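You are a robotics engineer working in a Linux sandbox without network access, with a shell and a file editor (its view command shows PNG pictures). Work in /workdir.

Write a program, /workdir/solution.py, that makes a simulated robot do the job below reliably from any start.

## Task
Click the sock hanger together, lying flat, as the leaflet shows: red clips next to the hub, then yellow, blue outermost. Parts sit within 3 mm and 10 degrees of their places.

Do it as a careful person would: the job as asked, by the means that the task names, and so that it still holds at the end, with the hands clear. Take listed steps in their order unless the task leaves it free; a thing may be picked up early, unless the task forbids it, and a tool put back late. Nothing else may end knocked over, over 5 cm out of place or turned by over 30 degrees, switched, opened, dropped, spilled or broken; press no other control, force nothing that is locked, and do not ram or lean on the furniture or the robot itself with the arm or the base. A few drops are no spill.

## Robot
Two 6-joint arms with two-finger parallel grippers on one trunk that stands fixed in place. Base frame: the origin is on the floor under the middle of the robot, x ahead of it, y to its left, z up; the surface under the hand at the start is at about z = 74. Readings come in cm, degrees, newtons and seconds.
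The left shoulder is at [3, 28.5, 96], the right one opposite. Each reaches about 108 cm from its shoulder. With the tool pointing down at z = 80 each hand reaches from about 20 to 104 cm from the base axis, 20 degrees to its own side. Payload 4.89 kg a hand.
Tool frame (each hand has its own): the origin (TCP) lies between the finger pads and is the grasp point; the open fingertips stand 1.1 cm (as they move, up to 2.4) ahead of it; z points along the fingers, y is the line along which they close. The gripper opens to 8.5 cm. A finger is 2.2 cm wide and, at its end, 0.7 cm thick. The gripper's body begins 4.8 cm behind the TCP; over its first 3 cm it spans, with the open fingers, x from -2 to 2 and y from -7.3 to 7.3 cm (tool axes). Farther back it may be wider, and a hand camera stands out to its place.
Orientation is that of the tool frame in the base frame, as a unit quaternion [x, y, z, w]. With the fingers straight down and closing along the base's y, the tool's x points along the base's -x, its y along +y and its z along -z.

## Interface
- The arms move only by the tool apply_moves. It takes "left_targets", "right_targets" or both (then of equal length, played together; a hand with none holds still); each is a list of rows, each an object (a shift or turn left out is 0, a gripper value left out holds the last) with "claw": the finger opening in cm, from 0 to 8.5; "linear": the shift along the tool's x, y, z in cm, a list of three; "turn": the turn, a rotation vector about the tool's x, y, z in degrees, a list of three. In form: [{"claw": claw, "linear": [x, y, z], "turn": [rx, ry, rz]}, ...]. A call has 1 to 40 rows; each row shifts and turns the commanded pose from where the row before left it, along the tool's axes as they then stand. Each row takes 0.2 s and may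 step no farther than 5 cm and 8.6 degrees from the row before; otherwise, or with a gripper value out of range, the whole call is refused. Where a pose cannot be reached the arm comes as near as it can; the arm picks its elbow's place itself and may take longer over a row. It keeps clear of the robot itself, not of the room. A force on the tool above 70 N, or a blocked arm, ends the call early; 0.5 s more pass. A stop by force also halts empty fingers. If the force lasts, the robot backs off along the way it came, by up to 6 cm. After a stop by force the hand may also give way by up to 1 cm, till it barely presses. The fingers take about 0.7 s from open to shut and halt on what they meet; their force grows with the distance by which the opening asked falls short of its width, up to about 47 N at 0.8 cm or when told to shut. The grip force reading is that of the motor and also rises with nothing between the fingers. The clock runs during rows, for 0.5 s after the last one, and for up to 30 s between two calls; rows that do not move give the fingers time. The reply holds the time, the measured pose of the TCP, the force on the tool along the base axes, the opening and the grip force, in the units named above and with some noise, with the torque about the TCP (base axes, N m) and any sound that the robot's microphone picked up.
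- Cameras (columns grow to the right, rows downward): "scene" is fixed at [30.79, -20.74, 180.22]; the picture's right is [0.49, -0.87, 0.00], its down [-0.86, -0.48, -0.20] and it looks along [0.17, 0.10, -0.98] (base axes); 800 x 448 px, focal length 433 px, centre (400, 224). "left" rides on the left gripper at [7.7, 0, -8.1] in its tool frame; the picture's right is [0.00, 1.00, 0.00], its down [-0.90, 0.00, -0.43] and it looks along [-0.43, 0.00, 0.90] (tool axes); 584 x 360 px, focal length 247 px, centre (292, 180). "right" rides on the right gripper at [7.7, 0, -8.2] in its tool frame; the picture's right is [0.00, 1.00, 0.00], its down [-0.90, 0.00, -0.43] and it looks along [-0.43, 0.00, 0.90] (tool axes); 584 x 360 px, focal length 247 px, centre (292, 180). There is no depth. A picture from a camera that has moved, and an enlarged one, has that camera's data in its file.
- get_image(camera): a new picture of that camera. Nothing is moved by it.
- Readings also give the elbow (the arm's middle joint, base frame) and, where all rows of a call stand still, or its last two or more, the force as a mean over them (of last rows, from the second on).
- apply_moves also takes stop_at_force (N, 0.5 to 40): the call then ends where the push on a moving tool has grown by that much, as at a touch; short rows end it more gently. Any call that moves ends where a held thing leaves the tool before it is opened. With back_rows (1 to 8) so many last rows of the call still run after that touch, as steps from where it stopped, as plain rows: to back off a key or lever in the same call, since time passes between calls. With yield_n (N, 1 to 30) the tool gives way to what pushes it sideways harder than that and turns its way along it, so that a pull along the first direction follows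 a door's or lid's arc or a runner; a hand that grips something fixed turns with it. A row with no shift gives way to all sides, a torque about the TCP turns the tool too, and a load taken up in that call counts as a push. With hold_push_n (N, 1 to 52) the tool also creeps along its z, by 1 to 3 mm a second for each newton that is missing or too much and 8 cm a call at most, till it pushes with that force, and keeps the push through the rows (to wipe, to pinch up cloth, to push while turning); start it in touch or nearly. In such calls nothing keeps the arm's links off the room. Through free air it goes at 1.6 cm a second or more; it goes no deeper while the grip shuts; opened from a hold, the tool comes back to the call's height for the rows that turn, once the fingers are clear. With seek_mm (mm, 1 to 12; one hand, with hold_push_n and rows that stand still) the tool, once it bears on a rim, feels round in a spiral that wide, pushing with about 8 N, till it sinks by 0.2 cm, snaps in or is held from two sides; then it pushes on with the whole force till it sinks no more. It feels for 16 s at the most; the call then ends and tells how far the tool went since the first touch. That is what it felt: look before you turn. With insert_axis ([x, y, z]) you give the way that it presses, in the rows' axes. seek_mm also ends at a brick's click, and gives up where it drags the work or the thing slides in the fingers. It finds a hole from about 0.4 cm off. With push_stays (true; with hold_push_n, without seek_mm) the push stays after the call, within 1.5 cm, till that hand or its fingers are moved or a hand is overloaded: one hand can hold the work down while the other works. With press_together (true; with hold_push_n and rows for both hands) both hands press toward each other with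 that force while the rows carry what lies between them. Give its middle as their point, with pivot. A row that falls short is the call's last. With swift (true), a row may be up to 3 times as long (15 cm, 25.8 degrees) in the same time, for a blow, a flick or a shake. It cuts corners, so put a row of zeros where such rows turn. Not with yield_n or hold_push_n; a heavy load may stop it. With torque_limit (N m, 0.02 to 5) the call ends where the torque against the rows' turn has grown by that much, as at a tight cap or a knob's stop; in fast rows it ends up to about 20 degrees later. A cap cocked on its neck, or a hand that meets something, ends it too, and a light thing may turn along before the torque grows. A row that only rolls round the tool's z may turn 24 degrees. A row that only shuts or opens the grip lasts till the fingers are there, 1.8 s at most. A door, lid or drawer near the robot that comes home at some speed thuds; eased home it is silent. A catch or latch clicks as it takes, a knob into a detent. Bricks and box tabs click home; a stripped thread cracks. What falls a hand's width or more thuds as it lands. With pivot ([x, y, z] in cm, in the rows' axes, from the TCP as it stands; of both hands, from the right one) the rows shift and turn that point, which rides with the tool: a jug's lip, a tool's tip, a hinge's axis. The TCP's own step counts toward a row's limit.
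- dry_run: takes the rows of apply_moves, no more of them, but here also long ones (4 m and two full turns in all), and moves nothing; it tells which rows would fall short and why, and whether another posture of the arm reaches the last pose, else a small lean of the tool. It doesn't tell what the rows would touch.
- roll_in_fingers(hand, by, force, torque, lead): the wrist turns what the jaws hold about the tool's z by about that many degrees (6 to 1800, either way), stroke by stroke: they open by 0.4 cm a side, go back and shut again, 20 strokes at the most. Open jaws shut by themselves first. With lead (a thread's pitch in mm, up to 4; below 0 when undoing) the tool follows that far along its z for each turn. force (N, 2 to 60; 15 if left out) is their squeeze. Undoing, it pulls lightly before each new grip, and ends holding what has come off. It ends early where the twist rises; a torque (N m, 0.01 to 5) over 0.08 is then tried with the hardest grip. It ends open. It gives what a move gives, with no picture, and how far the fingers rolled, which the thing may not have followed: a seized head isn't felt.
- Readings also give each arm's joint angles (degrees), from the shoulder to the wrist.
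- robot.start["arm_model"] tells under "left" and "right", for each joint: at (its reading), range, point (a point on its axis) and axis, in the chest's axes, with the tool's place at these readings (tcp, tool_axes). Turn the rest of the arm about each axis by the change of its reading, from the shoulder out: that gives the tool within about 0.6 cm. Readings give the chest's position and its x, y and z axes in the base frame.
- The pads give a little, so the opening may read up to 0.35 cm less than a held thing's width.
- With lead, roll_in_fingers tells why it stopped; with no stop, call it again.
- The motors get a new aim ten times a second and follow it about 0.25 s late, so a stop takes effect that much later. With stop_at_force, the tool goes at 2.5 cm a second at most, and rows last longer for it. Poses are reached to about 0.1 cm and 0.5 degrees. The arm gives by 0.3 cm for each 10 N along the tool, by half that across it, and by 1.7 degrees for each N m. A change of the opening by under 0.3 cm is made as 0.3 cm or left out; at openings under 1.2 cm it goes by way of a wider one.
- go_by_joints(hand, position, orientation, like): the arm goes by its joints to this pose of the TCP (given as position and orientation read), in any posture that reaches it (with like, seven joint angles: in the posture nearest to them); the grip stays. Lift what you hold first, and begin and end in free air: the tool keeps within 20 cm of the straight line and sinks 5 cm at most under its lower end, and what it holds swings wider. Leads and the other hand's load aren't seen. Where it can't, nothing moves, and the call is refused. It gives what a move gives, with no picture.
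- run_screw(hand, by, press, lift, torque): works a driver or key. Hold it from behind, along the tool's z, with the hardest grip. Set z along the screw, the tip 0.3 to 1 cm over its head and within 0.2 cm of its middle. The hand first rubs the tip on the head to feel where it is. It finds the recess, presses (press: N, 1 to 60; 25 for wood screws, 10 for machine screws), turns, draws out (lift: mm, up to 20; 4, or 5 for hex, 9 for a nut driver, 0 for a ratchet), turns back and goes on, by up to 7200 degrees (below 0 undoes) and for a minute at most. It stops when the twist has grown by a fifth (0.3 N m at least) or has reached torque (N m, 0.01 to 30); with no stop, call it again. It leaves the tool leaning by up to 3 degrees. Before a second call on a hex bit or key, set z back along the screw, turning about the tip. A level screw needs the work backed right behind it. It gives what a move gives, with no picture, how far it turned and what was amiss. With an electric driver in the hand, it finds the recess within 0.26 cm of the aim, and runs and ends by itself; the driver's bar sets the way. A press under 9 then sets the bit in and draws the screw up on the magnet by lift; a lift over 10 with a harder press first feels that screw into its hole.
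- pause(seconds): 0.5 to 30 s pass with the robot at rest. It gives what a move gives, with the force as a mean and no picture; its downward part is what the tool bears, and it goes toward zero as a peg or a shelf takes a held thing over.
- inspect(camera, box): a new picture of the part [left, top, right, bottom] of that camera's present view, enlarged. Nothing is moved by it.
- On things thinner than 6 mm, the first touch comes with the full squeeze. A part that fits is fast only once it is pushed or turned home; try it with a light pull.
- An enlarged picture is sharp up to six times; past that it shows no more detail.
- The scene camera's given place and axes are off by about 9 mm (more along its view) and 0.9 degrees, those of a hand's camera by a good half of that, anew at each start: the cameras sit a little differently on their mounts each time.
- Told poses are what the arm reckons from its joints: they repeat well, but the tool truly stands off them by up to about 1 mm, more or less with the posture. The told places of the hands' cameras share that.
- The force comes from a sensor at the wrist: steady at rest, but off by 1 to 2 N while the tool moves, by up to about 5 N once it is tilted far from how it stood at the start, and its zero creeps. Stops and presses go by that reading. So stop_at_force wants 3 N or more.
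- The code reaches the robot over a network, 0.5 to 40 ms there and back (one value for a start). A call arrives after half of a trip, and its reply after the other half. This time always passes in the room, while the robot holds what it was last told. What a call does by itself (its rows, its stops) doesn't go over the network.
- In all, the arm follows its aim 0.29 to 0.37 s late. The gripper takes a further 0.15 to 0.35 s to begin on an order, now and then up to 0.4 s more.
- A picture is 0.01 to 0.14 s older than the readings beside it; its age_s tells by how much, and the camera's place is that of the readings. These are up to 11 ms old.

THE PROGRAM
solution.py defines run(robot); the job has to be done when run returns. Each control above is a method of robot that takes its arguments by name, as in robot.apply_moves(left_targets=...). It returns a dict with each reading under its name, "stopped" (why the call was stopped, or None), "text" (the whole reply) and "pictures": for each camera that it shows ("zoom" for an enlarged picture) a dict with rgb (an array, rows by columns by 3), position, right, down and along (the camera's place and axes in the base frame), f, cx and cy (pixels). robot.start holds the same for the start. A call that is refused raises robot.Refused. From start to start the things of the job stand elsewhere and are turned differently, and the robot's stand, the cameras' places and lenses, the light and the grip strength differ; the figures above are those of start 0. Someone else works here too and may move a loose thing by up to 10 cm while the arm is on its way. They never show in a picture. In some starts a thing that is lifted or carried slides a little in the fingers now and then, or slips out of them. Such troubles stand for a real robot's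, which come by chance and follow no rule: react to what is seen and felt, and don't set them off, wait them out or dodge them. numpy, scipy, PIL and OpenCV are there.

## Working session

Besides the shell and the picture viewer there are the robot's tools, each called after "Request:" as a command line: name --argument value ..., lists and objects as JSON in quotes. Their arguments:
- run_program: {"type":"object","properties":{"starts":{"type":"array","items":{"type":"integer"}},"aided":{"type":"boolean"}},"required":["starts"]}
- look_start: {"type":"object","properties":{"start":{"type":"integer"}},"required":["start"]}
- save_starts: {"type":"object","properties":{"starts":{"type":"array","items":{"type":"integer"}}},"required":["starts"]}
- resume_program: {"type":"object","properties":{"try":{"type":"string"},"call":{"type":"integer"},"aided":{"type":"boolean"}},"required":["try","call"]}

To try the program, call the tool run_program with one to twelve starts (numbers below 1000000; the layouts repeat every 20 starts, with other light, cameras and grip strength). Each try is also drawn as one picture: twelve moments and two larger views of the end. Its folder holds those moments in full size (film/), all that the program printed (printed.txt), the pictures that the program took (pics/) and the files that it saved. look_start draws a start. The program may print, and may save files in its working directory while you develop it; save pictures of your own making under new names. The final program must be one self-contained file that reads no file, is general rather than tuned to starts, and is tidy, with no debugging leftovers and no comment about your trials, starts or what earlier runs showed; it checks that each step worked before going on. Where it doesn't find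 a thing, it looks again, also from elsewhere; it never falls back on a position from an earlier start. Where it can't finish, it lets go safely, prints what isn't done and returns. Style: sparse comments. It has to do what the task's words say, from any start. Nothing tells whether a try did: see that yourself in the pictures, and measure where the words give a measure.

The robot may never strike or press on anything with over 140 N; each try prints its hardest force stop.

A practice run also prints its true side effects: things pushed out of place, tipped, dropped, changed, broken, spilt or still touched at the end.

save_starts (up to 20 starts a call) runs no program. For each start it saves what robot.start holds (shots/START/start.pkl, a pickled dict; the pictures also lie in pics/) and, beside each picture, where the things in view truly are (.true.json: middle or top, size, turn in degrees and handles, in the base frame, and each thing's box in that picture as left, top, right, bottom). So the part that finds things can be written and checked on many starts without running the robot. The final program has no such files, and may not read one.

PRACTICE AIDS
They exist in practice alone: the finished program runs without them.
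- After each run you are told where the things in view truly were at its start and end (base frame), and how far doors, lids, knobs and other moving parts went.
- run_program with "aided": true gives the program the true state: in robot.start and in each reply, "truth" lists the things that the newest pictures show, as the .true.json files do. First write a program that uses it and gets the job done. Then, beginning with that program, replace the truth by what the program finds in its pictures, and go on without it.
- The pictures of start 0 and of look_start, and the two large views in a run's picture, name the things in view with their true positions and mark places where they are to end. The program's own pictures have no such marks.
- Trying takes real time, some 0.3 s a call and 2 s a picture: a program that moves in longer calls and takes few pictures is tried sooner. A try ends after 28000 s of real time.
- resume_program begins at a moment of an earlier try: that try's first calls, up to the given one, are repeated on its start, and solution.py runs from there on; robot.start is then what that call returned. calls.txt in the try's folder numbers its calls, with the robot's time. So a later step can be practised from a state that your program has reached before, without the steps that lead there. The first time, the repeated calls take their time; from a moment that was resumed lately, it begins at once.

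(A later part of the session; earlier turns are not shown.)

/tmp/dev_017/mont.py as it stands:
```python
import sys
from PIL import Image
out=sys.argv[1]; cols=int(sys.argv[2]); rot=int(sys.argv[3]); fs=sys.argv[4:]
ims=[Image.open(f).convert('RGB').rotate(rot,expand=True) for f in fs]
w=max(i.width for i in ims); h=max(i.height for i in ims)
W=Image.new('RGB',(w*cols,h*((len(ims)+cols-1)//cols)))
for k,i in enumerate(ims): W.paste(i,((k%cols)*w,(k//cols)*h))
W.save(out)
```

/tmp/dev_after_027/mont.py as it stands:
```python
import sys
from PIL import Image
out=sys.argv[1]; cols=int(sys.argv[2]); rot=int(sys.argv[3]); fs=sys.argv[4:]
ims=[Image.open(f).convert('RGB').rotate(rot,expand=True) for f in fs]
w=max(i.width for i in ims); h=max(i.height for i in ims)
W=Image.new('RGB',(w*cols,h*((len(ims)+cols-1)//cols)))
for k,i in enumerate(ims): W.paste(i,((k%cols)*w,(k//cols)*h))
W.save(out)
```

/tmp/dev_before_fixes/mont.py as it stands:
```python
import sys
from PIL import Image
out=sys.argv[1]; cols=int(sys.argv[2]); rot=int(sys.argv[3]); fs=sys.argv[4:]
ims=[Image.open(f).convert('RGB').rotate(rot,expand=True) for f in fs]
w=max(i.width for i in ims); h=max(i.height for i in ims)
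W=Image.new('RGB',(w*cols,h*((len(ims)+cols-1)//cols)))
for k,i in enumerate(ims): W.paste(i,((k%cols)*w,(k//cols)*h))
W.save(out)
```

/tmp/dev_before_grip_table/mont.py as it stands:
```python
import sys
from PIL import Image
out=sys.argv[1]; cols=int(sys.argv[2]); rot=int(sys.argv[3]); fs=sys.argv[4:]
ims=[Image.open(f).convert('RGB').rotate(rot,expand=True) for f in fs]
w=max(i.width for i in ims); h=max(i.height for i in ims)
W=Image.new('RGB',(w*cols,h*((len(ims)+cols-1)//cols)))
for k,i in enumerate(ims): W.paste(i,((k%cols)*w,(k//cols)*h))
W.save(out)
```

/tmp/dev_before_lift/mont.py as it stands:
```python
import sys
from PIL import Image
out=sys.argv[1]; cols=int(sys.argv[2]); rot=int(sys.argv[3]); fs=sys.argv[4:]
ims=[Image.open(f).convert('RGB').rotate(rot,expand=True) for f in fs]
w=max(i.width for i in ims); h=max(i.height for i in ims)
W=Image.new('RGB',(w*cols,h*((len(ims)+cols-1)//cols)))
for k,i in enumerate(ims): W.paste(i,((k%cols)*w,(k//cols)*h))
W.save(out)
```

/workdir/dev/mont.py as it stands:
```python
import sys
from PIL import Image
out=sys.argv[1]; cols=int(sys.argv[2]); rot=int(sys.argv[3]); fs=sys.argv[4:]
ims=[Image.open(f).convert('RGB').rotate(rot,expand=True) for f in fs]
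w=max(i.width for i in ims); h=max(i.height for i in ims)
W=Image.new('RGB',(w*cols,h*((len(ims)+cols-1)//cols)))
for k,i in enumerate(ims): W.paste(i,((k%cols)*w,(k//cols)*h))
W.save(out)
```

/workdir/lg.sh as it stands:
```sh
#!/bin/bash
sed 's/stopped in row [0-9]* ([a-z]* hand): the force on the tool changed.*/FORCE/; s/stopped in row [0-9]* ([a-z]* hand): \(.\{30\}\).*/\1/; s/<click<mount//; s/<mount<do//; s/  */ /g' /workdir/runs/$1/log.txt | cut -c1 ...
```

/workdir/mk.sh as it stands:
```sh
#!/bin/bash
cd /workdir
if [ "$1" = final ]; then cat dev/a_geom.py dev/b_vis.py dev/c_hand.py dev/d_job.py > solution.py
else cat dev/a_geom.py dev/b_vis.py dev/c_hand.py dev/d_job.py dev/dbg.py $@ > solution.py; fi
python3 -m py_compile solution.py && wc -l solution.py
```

```bash
cd /workdir && ls runs/028_start500 && ls runs/028_start500/pics | grep png | tr '\n' ' ' | cut -c1-2200; echo; sed -n 112,150p runs/028_start500/calls.txt | tr '\n' ';'; echo; W=170 ./lg.sh 029_start506 | grep -B14 -A22 "hook slipped" | grep -v "park<"; W=170 ./lg.sh 029_start508 | grep -B8 -A3 "arm slipped"
```

```text
calls.txt
film
film.png
pics
printed.txt
solution.py
000_left.png 000_right.png 000_scene.png 004_left.png 005_zoom.png 006_zoom.png 007_zoom.png 008_zoom.png 009_zoom.png 010_zoom.png 011_zoom.png 014_left.png 018_right.png 019_zoom.png 020_zoom.png 022_zoom.png 023_zoom.png 025_right.png 026_zoom.png 029_zoom.png 031_zoom.png 034_zoom.png 036_zoom.png 045_zoom.png 047_zoom.png 050_zoom.png 052_zoom.png 061_right.png 062_zoom.png 066_left.png 067_zoom.png 068_zoom.png 069_zoom.png 071_zoom.png 072_zoom.png 073_zoom.png 076_left.png 080_right.png 081_zoom.png 082_zoom.png 083_zoom.png 084_zoom.png 086_right.png 087_zoom.png 091_zoom.png 096_zoom.png 099_zoom.png 103_zoom.png 107_zoom.png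 110_zoom.png 114_zoom.png 123_zoom.png 126_zoom.png 130_zoom.png 133_zoom.png 136_zoom.png 146_zoom.png 148_zoom.png 153_zoom.png 160_right.png 161_zoom.png 162_zoom.png 163_zoom.png 165_right.png 166_zoom.png 168_zoom.png 173_zoom.png 175_zoom.png 186_zoom.png 190_zoom.png 194_zoom.png 197_zoom.png 201_right.png 202_zoom.png 203_zoom.png 204_zoom.png 208_left.png 209_zoom.png 211_zoom.png 215_zoom.png 217_zoom.png 233_zoom.png 244_zoom.png 248_zoom.png 252_zoom.png 254_zoom.png 264_zoom.png 266_zoom.png 270_zoom.png 272_zoom.png 284_zoom.png 286_zoom.png 290_zoom.png 292_zoom.png 303_zoom.png 305_zoom.png 309_zoom.png 312_zoom.png 320_zoom.png 322_zoom.png 326_zoom.png 329_zoom.png 339_zoom.png 341_zoom.png 345_zoom.png 348_zoom.png 357_zoom.png 

112 209.8 s inspect;113 210.8 s apply_moves;114 211.6 s apply_moves;115 212.4 s apply_moves;116 213.2 s apply_moves;117 214.0 s apply_moves;118 214.8 s apply_moves;119 216.7 s apply_moves;120 218.7 s apply_moves;121 218.7 s inspect;122 224.4 s apply_moves;123 224.4 s inspect;124 226.4 s apply_moves;125 228.6 s apply_moves;126 230.4 s apply_moves;127 230.4 s inspect;128 234.0 s apply_moves;129 235.6 s apply_moves;130 237.6 s apply_moves;131 243.8 s apply_moves;132 248.9 s apply_moves;133 248.9 s get_image;134 250.2 s inspect;135 250.6 s inspect;136 251.0 s inspect;137 253.2 s apply_moves;138 253.2 s get_image;139 253.8 s inspect;140 256.4 s apply_moves;141 256.4 s inspect;142 258.6 s apply_moves;143 260.8 s apply_moves;144 262.4 s apply_moves;145 262.4 s inspect;146 265.4 s apply_moves;147 265.4 s inspect;148 266.9 s apply_moves;149 270.6 s apply_moves;150 271.4 s apply_moves;
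 ov120 on_seat left arm score 0.95 n 186 moved [-0.17 0.15 -0.00 | 0.4 0.4 -0.2] at [ 6.093e+01 -3.000e-02 7.399e+01] yaw -110.0 tilt 0.5
 ov121 on_seat hub score 0.92 n 75 moved [-0.17 0.12 -0.00 | -0.0 -0.0 -0.5] at [60.19 -2. 73.99] yaw -110.3 tilt 0.1
 CHECK left arm True
MOUNTED left arm real 341
 t228 l move<travel<pick [62.54 25.13 83.4 ] yaw 2 miss [0.03 0.01 0.03] F [0.5 0. 0.2] w 3.72 
 ov122 measure hook score 0.97 n 289 moved [0.09 0.00 -0.00 | -0.2 0.1 0.0] at [62.02 25.01 74.49] yaw -88.1 tilt 0.2
 ov123 measure hook score 0.76 n 289 moved [0.07 0.27 0.02 | 1.3 0.0 -0.3] at [62.28 25.04 74.02] yaw -88.4 tilt 1.3
 t230 l move<pick<click [62.51 25.08 79.45] yaw 2 miss [-0.01 0.05 0.06] F [ 0.1 -0.6 0.8] w 3.72 
 t232 l feel<pick<click [62.49 25.08 77.55] yaw 2 miss [-0.03 0.05 0.06] F [ 0.1 -0.3 1. ] w 3.72 
 t234 l grip<pick<click [62.5 25.08 77.56] yaw 2 miss [-0.02 0.05 0.07] F [ 0. -0.2 0.5] w 2.33 
 ov124 pick held hook score 0.91 n 181 moved [-0.05 0.02 0.01 | 0.0 0.0 -0.2]
 t236 l move<carry<thread [63.08 18.86 81.58] yaw -3 miss [-2.14 22.74 1.32] F [0.3 0. 0.1] w 0.0 the held thing left the tool; 
 t237 l let_go<keep_hold<carry [63.08 18.83 81.58] yaw -3 miss [ 0. -0.03 0. ] F [-0.1 0.1 0.3] w 3.29 
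 t239 l move<let_go<keep_hold [63.05 18.84 87.56] yaw -3 miss [-0.04 -0.01 -0.02] F [ 0.2 -0.1 -0.1] w 3.29 
>>> Trying again: the hook slipped out
 t244 l move<travel<park [ 44.96 49.98 106.04] yaw -0 miss [-0.04 -0.02 0.04] F [ 0.7 -0.3 0.2] w 3.29 
 t250 r move<travel<search [57.25 -2.02 90.01] yaw 0 miss [ 0.06 -0.02 -0.08] F [ 0.1 -0.2 0.4] w 8.53 
 ov125 recognise joined score 0.73 n 974 moved [0.04 0.06 -0.32 | -0.0 0.1 -0.5] at [60.04 -2.06 74.07] yaw -110.0 tilt 0.1
 ov126 recognise joined score 0.32 n 893 moved [0.32 0.28 -0.52 | 0.8 2.3 0.8] at [66.66 15.85 73.87] yaw -108.7 tilt 2.4
 ov127 recognise joined score 0.36 n 732 moved [-0.52 0.46 -0.40 | 1.7 -0.6 1.2] at [ 53.62 -19.69 73.99] yaw -110.6 tilt 1.8
 t258 r move<travel<park [ 44.96 -50. 106.08] yaw 0 miss [-0.04 0. -0.01] F [ 0.6 -0.1 -0.1] w 8.53 
 t263 l move<travel<search [64.11 18.72 89.98] yaw 0 miss [ 0.07 0.04 -0.02] F [ 0.3 -0.1 0. ] w 8.53 
 ov128 recognise hook score 0.97 n 296 moved [0.28 -0.13 0.12 | 0.0 0.4 3.3] at [61.17 25.36 74.42] yaw -88.5 tilt 0.4
 t266 l move<travel<pick [61.72 25.4 83.37] yaw 2 miss [ 0.05 0.03 -0.05] F [0.8 0.3 0.2] w 3.72 
 ov129 measure hook score 0.98 n 289 moved [0.02 0.01 -0.00 | -0.2 0.1 0.0] at [61.18 25.34 74.49] yaw -88.4 tilt 0.2
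 ov130 measure hook score 0.72 n 291 moved [0.04 0.27 0.02 | 1.3 -0.0 0.2] at [61.44 25.32 74.02] yaw -88.2 tilt 1.3
 t268 l move<pick<click [61.75 25.4 79.41] yaw 2 miss [0.07 0.05 0.02] F [0.4 0. 0.3] w 3.72 
 t270 l feel<pick<click [61.76 25.41 77.47] yaw 2 miss [ 0.08 0.06 -0.02] F [0.2 0.2 0.7] w 3.72 
 t272 l grip<pick<click [61.76 25.41 77.47] yaw 2 miss [ 0.08 0.06 -0.02] F [-0.1 0.6 0.8] w 2.33 
 ov131 pick held hook score 0.93 n 184 moved [-0.07 0.03 0.01 | 0.1 0.0 -0.5]
 t277 l move<carry<thread [65.24 -3.92 80.21] yaw -19 miss [ 0.07 0.02 -0.09] F [ 0.3 -0.7 0.6] w 2.33 
 ov132 thread held hook score 0.91 n 182 moved [-0.00 -0.00 -0.00 | -0.0 -0.0 0.1]
 ov133 thread hub score 0.90 n 172 moved [-0.10 0.11 -0.01 | -0.2 0.0 0.1] at [60.18 -2. 74.07] yaw -110.0 tilt 0.2
 t278 l move<thread<click [62.93 -3.04 80.26] yaw -20 miss [-0.02 0.01 -0.02] F [ 0.1 -0.1 0.4] w 2.33 
 t282 l feel<thread<click [62.99 -3.01 77.14] yaw -20 miss [0.05 0.04 0.42] F [ 0.1 -0.2 1.7] w 2.33 FORCE
 THREAD True above seat [-0.06 0.02 0.12 | -0.1 0.4 -0.0]
 t283 l press [63.01 -3.03 77.12] yaw -20 miss [ 0.02 -0.02 0.23] F [-0.3 0.3 5.9] w 2.33 
 ov116 measure left arm score 0.73 n 324 moved [0.18 0.02 0.01 | -0.2 0.0 0.1] at [63.53 32.12 73.96] yaw 5.1 tilt 0.2
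 t192 l move<pick<click [61.99 31.99 79.28] yaw 5 miss [ 0.05 -0. -0.08] F [-0.4 -0.5 0.2] w 3.6 
 t194 l feel<pick<click [61.99 31.97 77.44] yaw 5 miss [ 0.05 -0.02 -0.02] F [-0.6 -0.1 0.4] w 3.6 
 t196 l grip<pick<click [61.99 31.97 77.46] yaw 5 miss [ 0.05 -0.02 0. ] F [-0.6 0.2 0.9] w 2.2 
 ov117 pick held left arm score 0.90 n 188 moved [0.01 -0.10 -0.00 | -0.2 0.1 -0.3]
 t198 l move<carry<thread [60.97 24.71 82.65] yaw -13 miss [ 4.39 32.65 2.48] F [-0.4 -0.3 -0.7] w 0.0 the held thing left the tool; 
 t200 l let_go<keep_hold<carry [60.97 24.68 82.65] yaw -13 miss [ 0. -0.03 0. ] F [-0.4 -0.1 -0.5] w 3.21 
 t202 l move<let_go<keep_hold [60.98 24.69 88.64] yaw -13 miss [ 0.01 -0.01 -0.01] F [ 0.1 -0.1 -0.3] w 3.21 
>>> Trying again: the left arm slipped out
 t206 l move<travel<park [ 44.92 49.95 105.9 ] yaw -0 miss [-0.08 -0.05 -0.06] F [ 0.1 0. -0.4] w 3.21 
 t211 r move<travel<search [57.88 -9.12 89.89] yaw 0 miss [ 0.03 -0.01 -0.07] F [-0.4 -0.4 0.6] w 8.53 
 ov118 recognise joined score 0.86 n 635 moved [-1.02 0.55 -0.33 | 0.0 -0.1 -1.8] at [60.7 -9.06 73.93] yaw -94.5 tilt 0.1
```

```bash
cd /workdir && P=runs/028_start500/pics; python3 dev/mont.py /tmp/m500.png 3 0 $P/148_zoom.png $P/153_zoom.png $P/165_right.png $P/166_zoom.png $P/168_zoom.png $P/197_zoom.png; awk '{printf "%s:%s%s ", $1,$2,substr($4,1,1)}' runs/028_start508/calls.txt | cut -c1400-2600; echo; ls runs/028_start508/pics | grep png | tr '\n' ' ' | cut -c780-1500
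```

```text
3:257.4a 144:258.3a 145:259.2a 146:261.5a 147:263.6a 148:263.6i 149:272.6a 150:274.8a 151:274.9i 152:276.7a 153:279.0a 154:280.9a 155:280.9i 156:286.1a 157:286.1i 158:288.0a 159:291.2a 160:292.1a 161:293.0a 162:293.9a 163:294.8a 164:295.7a 165:296.6a 166:297.5a 167:298.4a 168:299.3a 169:300.2a 170:301.1a 171:303.4a 172:305.5a 173:305.5i 174:308.1a 175:310.1a 176:311.8a 177:313.9a 178:313.9i 179:320.6a 180:326.1a 181:326.2i 182:328.2a 183:330.4a 184:332.8a 185:332.8i 186:335.4a 187:335.4i 188:337.2a 189:340.3a 190:341.2a 191:342.1a 192:343.0a 193:343.9a 194:344.8a 195:346.9a 196:349.0a 197:349.0i 198:352.5a 199:352.5i 200:354.6a 201:356.9a 202:358.8a 203:358.8i 204:362.4a 205:362.4i 206:364.3a 207:368.0a 208:368.9a 209:369.8a 210:370.7a 211:371.6a 212:372.5a 213:373.4a 214:375.3a 215:377.4a 216:377.4i 217:381.2a 218:381.2i 219:383.3a 220:385.6a 221:387.5a 222:387.5i 223:391.9a 224:391.9i 225:393.9a 226:397.3a 227:398.2a 228:399.1a 229:400.0a 230:400.9a 231:401.8a 232:403.7a 233:405.8a 234:405.8i 235:409.9a 236:409.9i 237:411.9a 238:414.2a 239:415.3a 240:417.4a 241:417.4i 242:421.6a 243:421.6g 244:423.0i 245:423.9i 246:424.7i 247:428.5a 248:428.5g 249:428.8i 250:431.5i 251:434.4i 252:

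oom.png 139_zoom.png 150_zoom.png 153_zoom.png 157_zoom.png 160_zoom.png 164_zoom.png 176_zoom.png 180_zoom.png 184_zoom.png 186_zoom.png 204_zoom.png 209_zoom.png 213_zoom.png 217_zoom.png 219_zoom.png 230_zoom.png 232_zoom.png 237_zoom.png 239_zoom.png 250_zoom.png 253_zoom.png 257_zoom.png 259_zoom.png 270_zoom.png 272_zoom.png 277_zoom.png 279_right.png 280_zoom.png 282_zoom.png 283_zoom.png 285_right.png 286_zoom.png 287_zoom.png 288_zoom.png 290_zoom.png 295_zoom.png 297_zoom.png 308_zoom.png 310_zoom.png 315_zoom.png 317_zoom.png 329_zoom.png 331_zoom.png 335_zoom.png 337_zoom.png 347_zoom.png 349_zoom.png 353_zoom.png 355_zoom.png 365_zoom.png 
```

View /tmp/m500.png

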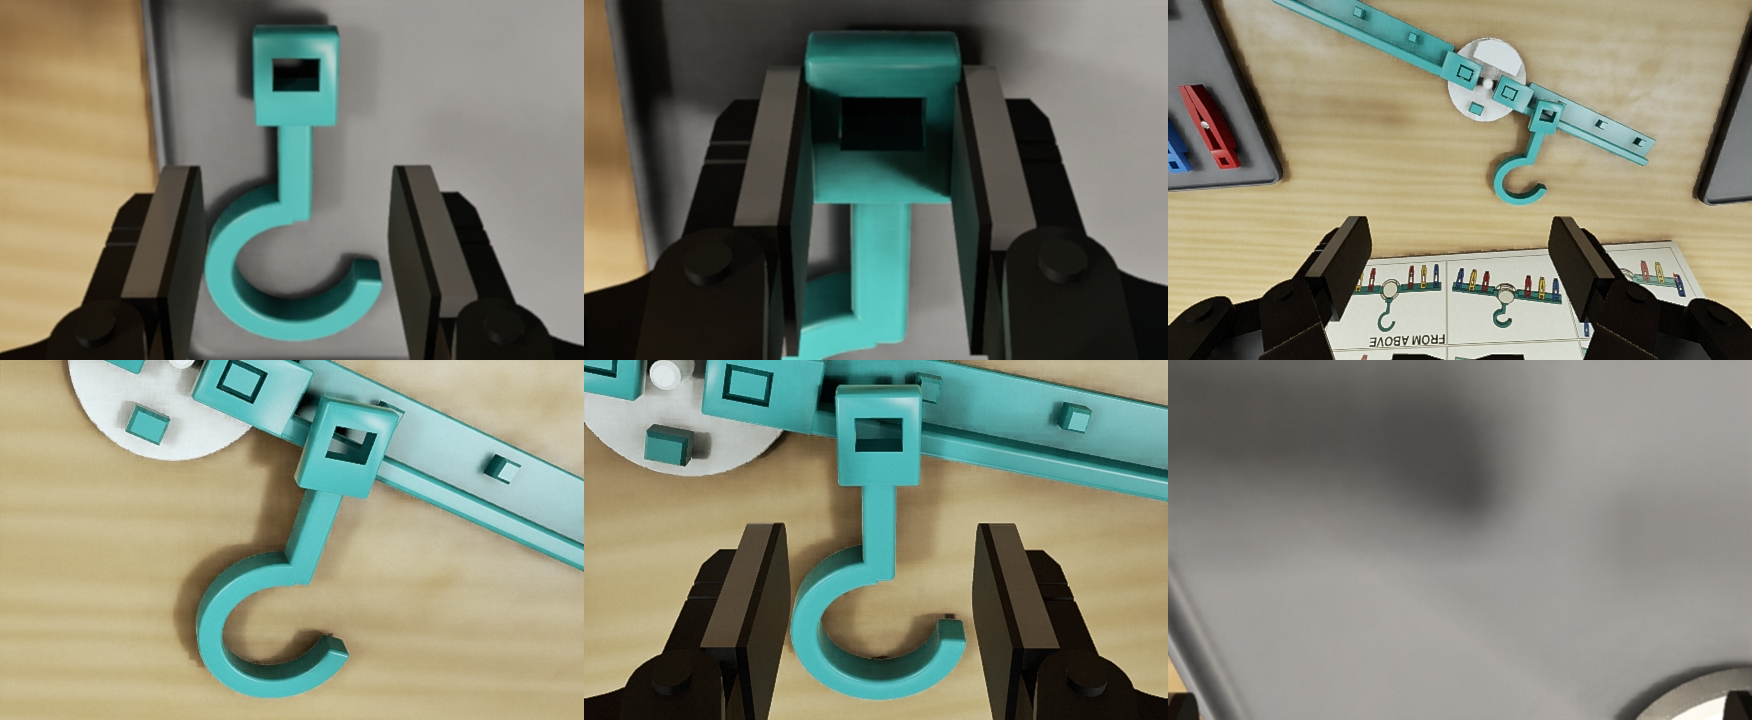

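```bash
cd /workdir && P=runs/028_start508/pics; python3 dev/mont.py /tmp/m508.png 3 0 $P/180_zoom.png $P/184_zoom.png $P/186_zoom.png $P/204_zoom.png $P/209_zoom.png $P/213_zoom.png $P/217_zoom.png $P/219_zoom.png $P/230_zoom.png; for s in 029_start508 029_start500 029_start506 027_start8; do echo == $s; W=150 ./lg.sh $s | awk '/MOUNTED hook/{f=1} f{print} /MOUNTED cover/{exit}' | grep -v "travel<\|park<" | tail -n 22; done
```

```text
== 029_start508
 ov144 measure cover score 0.91 n 116 moved [-0.09 0.01 0.02 | -0.1 -0.1 3.0] at [49.29 19.46 74.44] yaw -83.0 tilt 0.1
 t314 l move<pick<click [49.29 19.43 78.57] yaw 7 miss [ 0.01 -0.03 -0.04] F [-0.2 -0.1 0.4] w 6.85 
 t316 l feel<pick<click [49.29 19.46 76.75] yaw 7 miss [ 0.01 -0. 0.04] F [-0.6 0.2 1.5] w 6.85 
 t318 l grip<pick<click [49.31 19.4 76.84] yaw 7 miss [ 0.03 -0.06 0.13] F [-2.2 -2. 6.4] w 5.4 
 ov145 pick held cover score 0.95 n 84 moved [0.13 0.04 0.01 | 0.0 -0.1 -0.0]
 t322 l move<carry<thread [65.97 -9.58 80.24] yaw -6 miss [ 0.02 0.03 -0.05] F [-0.4 -0.2 -0.1] w 5.4 
 ov146 thread held cover score 0.89 n 84 moved [0.00 -0.00 0.00 | 0.0 -0.0 -0.0]
 ov147 thread hub score 0.93 n 178 moved [0.03 0.01 0.00 | 0.0 -0.0 0.2] at [60.99 -9.2 73.96] yaw -95.1 tilt 0.0
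 t324 l move<thread<click [61.03 -9.22 80.23] yaw -5 miss [ 0.05 -0.06 -0.05] F [ 0.2 -0.2 -0.3] w 5.4 
 t327 l feel<thread<click [61.04 -9.22 77.91] yaw -5 miss [ 0.04 -0.04 0.4 ] F [-0.2 -0.1 1.1] w 5.4 FORCE
 THREAD True above seat [0.06 0.06 0.10 | -0.0 0.4 0.2]
 t328 l press [61.05 -9.23 77.9 ] yaw -5 miss [ 0.01 -0.01 0.24] F [-0.7 0.6 4.3] w 5.4 
 t329 l press [61.06 -9.23 77.89] yaw -5 miss [ 0.02 -0.01 0.48] F [-2.2 2. 10.3] w 5.4 
 t330 l press [61.06 -9.23 77.88] yaw -5 miss [ 0.02 -0.01 0.72] F [-1.3 1. 13.9] w 5.4 
 t331 l press [61.07 -9.25 77.87] yaw -5 miss [ 0.03 -0.03 0.96] F [-2.6 2.6 19.7] w 5.4 
 t332 l press [61.04 -9.22 77.77] yaw -5 miss [0. 0. 1.11] F [-3.6 3.5 21.8] w 5.4 ['heard: snap']
 t334 l let_go [61.04 -9.21 77.77] yaw -5 miss [0. 0.01 0. ] F [ 0.1 -0.4 -0.4] w 6.4 
 t336 l move<let_go<click [61. -9.21 82.65] yaw -5 miss [-0.03 0. -1.12] F [-0.3 -0.1 -0.4] w 6.4 
 ov148 on_seat cover score 0.88 n 97 moved [0.09 0.07 0.03 | -0.2 -0.1 3.0] at [61.05 -9.3 75.43] yaw -92.1 tilt 0.2
 ov149 on_seat hub score 0.76 n 63 moved [0.09 0.06 0.00 | 0.0 0.0 0.1] at [61.04 -9.3 73.96] yaw -95.0 tilt 0.0
 CHECK cover True
MOUNTED cover real 566
== 029_start500
 ov123 measure cover score 0.44 n 117 moved [0.04 0.24 0.00 | -0.1 0.0 -3.0] at [51. 19.65 73.92] yaw 1.0 tilt 0.1
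 t240 l move<pick<click [50.99 19.48 78.63] yaw 91 miss [-0.03 -0.02 0.04] F [-0.1 -0.6 0.5] w 6.87 
 t242 l feel<pick<click [50.97 19.47 76.73] yaw 91 miss [-0.05 -0.03 0.04] F [-0.3 -0.6 0.3] w 6.87 
 t245 l grip<pick<click [50.98 19.47 76.76] yaw 91 miss [-0.04 -0.03 0.07] F [-0.2 -0.6 0.3] w 5.37 
 ov124 pick held cover score 0.96 n 84 moved [-0.09 -0.02 0.00 | -0.1 0.1 0.0]
 t250 l move<carry<thread [65.02 -7.99 80.15] yaw -22 miss [-0.02 -0.05 -0.01] F [-0.2 0. 0.2] w 5.37 
 ov125 thread held cover score 0.83 n 84 moved [-0.00 -0.00 0.00 | 0.0 -0.0 0.0]
 ov126 thread hub score 0.97 n 172 moved [0.00 -0.01 0.02 | -0.0 0.0 -0.1] at [60.35 -6.11 73.93] yaw -111.7 tilt 0.0
 t252 l move<thread<click [60.31 -6.11 80.15] yaw -22 miss [-0.08 -0.01 -0.01] F [ 0.1 -0.4 -0.3] w 5.37 
 t255 l feel<thread<click [60.31 -6.13 77.79] yaw -22 miss [-0.05 -0.03 0.41] F [ 0.5 -0.2 0.9] w 5.37 FORCE
 THREAD True above seat [0.06 -0.06 0.11 | 0.0 -0.1 0.2]
 t256 l press [60.32 -6.14 77.79] yaw -22 miss [ 0.01 -0.01 0.25] F [0. 0.4 4.4] w 5.37 
 t257 l press [60.34 -6.16 77.78] yaw -22 miss [ 0.03 -0.03 0.49] F [-1.7 1.6 10.7] w 5.37 
 t258 l press [60.35 -6.17 77.77] yaw -22 miss [ 0.04 -0.04 0.73] F [-3.1 2.8 15. ] w 5.37 
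 t258 l press [60.35 -6.17 77.76] yaw -22 miss [ 0.04 -0.04 0.97] F [-2.9 1.5 20.6] w 5.37 
 t259 l press [60.33 -6.16 77.68] yaw -22 miss [ 0.02 -0.03 1.14] F [-4.4 2.4 23.5] w 5.37 ['heard: snap']
 t261 l let_go [60.33 -6.16 77.68] yaw -22 miss [0. 0. 0.] F [0.5 0. 0.3] w 6.43 
 t263 l move<let_go<click [60.33 -6.17 82.57] yaw -22 miss [ 0. -0.01 -1.11] F [0.4 0.2 0.3] w 6.43 
 ov127 on_seat cover score 0.85 n 117 moved [0.11 -0.05 0.05 | -0.2 0.1 3.0] at [60.27 -6.19 75.4 ] yaw -108.7 tilt 0.3
 ov128 on_seat hub score 0.65 n 63 moved [0.11 -0.07 0.00 | -0.1 0.0 -0.0] at [60.25 -6.19 73.92] yaw -111.7 tilt 0.1
 CHECK cover True
MOUNTED cover real 423
== 029_start506
 ov136 measure cover score 0.97 n 116 moved [0.05 0.06 -0.00 | -0.1 0.0 -3.0] at [52.37 24.02 74.49] yaw -89.0 tilt 0.1
 ov137 measure cover score 0.45 n 116 moved [0.04 0.21 0.00 | -0.1 0.0 -3.0] at [52.52 24.04 74. ] yaw -89.0 tilt 0.1
 t296 l move<pick<click [52.38 24.06 78.59] yaw 1 miss [ 0.01 0.04 -0.07] F [ 0.2 -0.5 0.6] w 6.88 
 t298 l feel<pick<click [52.42 24.06 76.76] yaw 1 miss [0.05 0.04 0. ] F [ 0.3 -0.2 0.1] w 6.88 
 t300 l grip<pick<click [52.47 23.95 77.12] yaw 1 miss [ 0.1 -0.07 0.36] F [-0.7 -1.9 10.4] w 5.36 
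 ov138 pick held cover score 0.96 n 82 moved [0.08 0.07 0.00 | -0.0 0.1 0.0]
 t304 l move<carry<thread [65. -3.71 80.6 ] yaw -20 miss [-0.04 0.04 0.04] F [ 0.3 -0.3 0. ] w 5.33 
 ov139 thread held cover score 0.79 n 82 moved [-0.01 0.08 0.00 | -0.1 -0.0 -0.0]
 ov140 thread hub score 0.92 n 183 moved [0.04 -0.01 0.00 | -0.1 0.0 0.0] at [60.28 -2.02 74. ] yaw -109.9 tilt 0.1
 t306 l move<thread<click [60.29 -2.06 80.62] yaw -20 miss [ 0.06 -0.01 0.05] F [ 0.3 0.2 -0.1] w 5.33 
 t309 l feel<thread<click [60.29 -2.05 78.22] yaw -20 miss [0.04 0.01 0.44] F [-0.1 -0.3 1.2] w 5.33 FORCE
 THREAD True above seat [-0.01 0.05 0.14 | -0.2 0.5 0.1]
 t310 l press [60.31 -2.06 78.21] yaw -20 miss [ 0.02 -0.01 0.24] F [-0.8 0.5 4.6] w 5.33 
 t311 l press [60.32 -2.07 78.2 ] yaw -20 miss [ 0.03 -0.02 0.48] F [-2.6 1.7 11.3] w 5.33 
 t312 l press [60.32 -2.06 78.19] yaw -20 miss [ 0.03 -0.01 0.72] F [-2. 0.9 15. ] w 5.33 
 t313 l press [60.28 -2.04 78.09] yaw -20 miss [-0.01 0.01 0.87] F [-4.1 1.7 19.4] w 5.33 ['heard: snap']
 t314 l let_go [60.28 -2.04 78.09] yaw -20 miss [0. 0. 0.] F [ 0. -0.2 0.1] w 6.39 
 t317 l move<let_go<click [60.27 -2.06 83.21] yaw -20 miss [-0.01 -0.02 -0.88] F [ 0.3 -0.1 -0.3] w 6.39 
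 ov141 on_seat cover score 0.85 n 97 moved [-0.03 0.04 0.01 | -0.2 0.1 3.0] at [60.33 -2.01 75.45] yaw -106.9 tilt 0.2
 ov142 on_seat hub score 0.74 n 62 moved [-0.02 0.02 -0.00 | 0.0 -0.0 0.2] at [60.31 -2.01 74. ] yaw -109.7 tilt 0.0
 CHECK cover True
MOUNTED cover real 497
== 027_start8
 ov127 measure cover score 0.97 n 116 moved [0.00 0.05 0.01 | 0.0 0.1 0.0] at [49.28 19.52 74.41] yaw 4.0 tilt 0.1
 ov128 measure cover score 0.43 n 117 moved [0.01 0.19 0.00 | -0.1 -0.0 -3.0] at [49.28 19.66 73.91] yaw 1.0 tilt 0.1
 t282 l move<pick<click [49.17 19.53 78.56] yaw 94 miss [-0.11 0.01 -0.02] F [ 0.2 -0.3 0.6] w 6.87 
 t284 l feel<pick<click [49.24 19.52 76.62] yaw 94 miss [-0.04 0. -0.06] F [-0.5 0.7 0.4] w 6.87 
 t286 l grip<pick<click [49.24 19.52 76.65] yaw 94 miss [-0.04 0. -0.03] F [-0.4 0.6 0.3] w 5.41 
 ov129 pick held cover score 0.93 n 86 moved [0.04 0.01 0.02 | 0.1 -0.0 0.0]
 t291 l move<carry<thread [62.92 -7.59 79.92] yaw -6 miss [-0.03 0.05 -0.09] F [-0.3 0.3 -0.2] w 5.41 
 ov130 thread held cover score 0.87 n 86 moved [-0.00 -0.01 0.00 | 0.0 0.0 -0.0]
 ov131 thread hub score 0.99 n 172 moved [-0.01 0.03 0.01 | -0.1 -0.0 0.1] at [58.11 -7.2 73.92] yaw -95.8 tilt 0.1
 t293 l move<thread<thread [58.05 -7.06 79.93] yaw -6 miss [ 0.04 0.06 -0.06] F [-0.1 0.1 0.2] w 5.41 
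 t296 l feel<thread<thread [58.04 -7.1 77.68] yaw -6 miss [0.02 0. 0.45] F [-0.6 0.3 1.2] w 5.41 FORCE
 THREAD True above seat [-0.04 0.03 0.15 | 0.2 0.3 0.0]
 t296 l press<click<click [58.05 -7.12 77.67] yaw -6 miss [ 0.01 -0.02 0.24] F [-0.9 0.4 4.2] w 5.41 
 t297 l press<click<click [58.04 -7.13 77.66] yaw -6 miss [ 0. -0.03 0.48] F [-0.7 0.7 10.5] w 5.41 
 t298 l press<click<click [58.06 -7.15 77.64] yaw -6 miss [ 0.02 -0.05 0.71] F [-1.7 1.2 14.5] w 5.41 
 t299 l press<click<click [58.03 -7.14 77.54] yaw -6 miss [-0.01 -0.04 0.86] F [-4.6 0.7 19.7] w 5.41 ['heard: snap']
 t301 l let_go<click<click [58.04 -7.14 77.55] yaw -6 miss [0.01 0. 0.01] F [-0.2 -0.3 0.8] w 6.39 
 t303 l move<let_go<click [58.03 -7.09 82.66] yaw -6 miss [ 0.01 0.05 -0.88] F [-0.6 -0.4 -1.1] w 6.39 
 ov132 on_seat cover score 0.85 n 97 moved [0.00 0.02 0.03 | -0.3 0.1 -3.0] at [58.13 -7.21 75.38] yaw -98.8 tilt 0.3
 ov133 on_seat hub score 0.84 n 63 moved [0.00 0.01 0.00 | 0.0 0.0 0.3] at [58.12 -7.21 73.91] yaw -95.4 tilt 0.0
 CHECK cover True
MOUNTED cover real 480
```

View /tmp/m508.png

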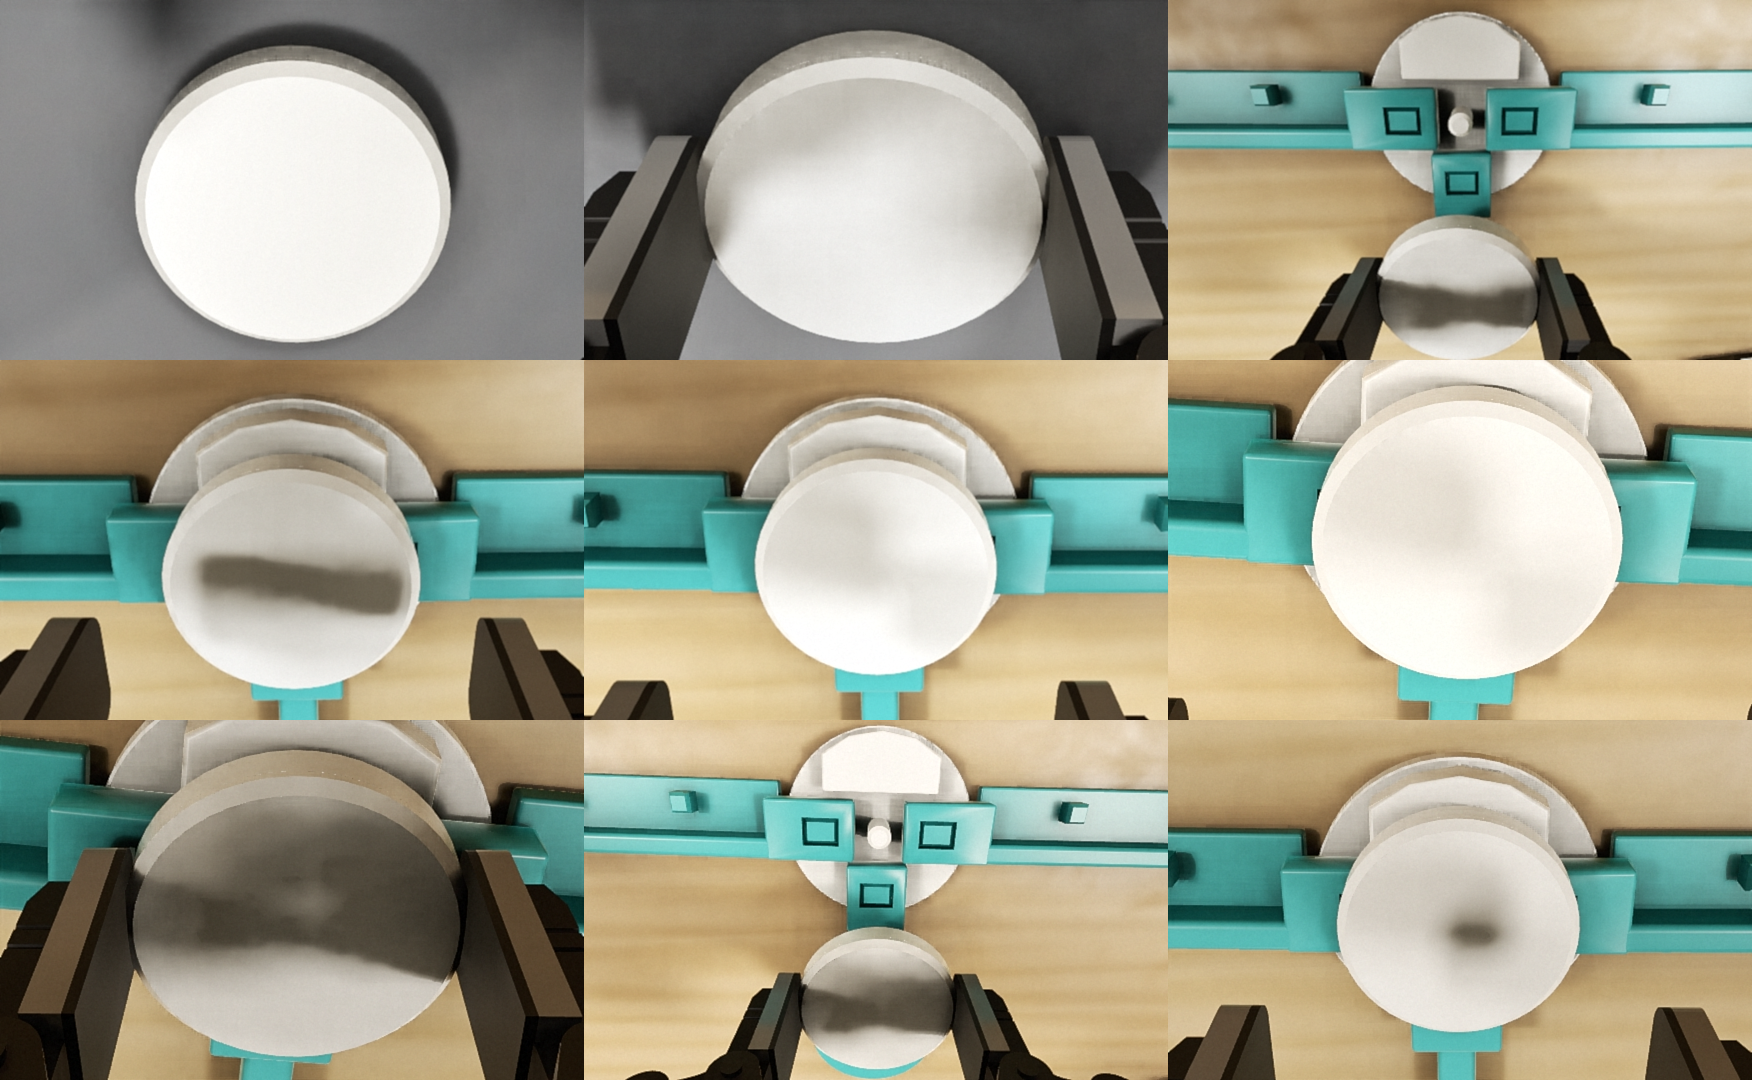

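```bash
cd /workdir && ./mk.sh final && cmp solution.py runs/028_start500/solution.py && echo identical
```

```text
1294 solution.py
identical
```

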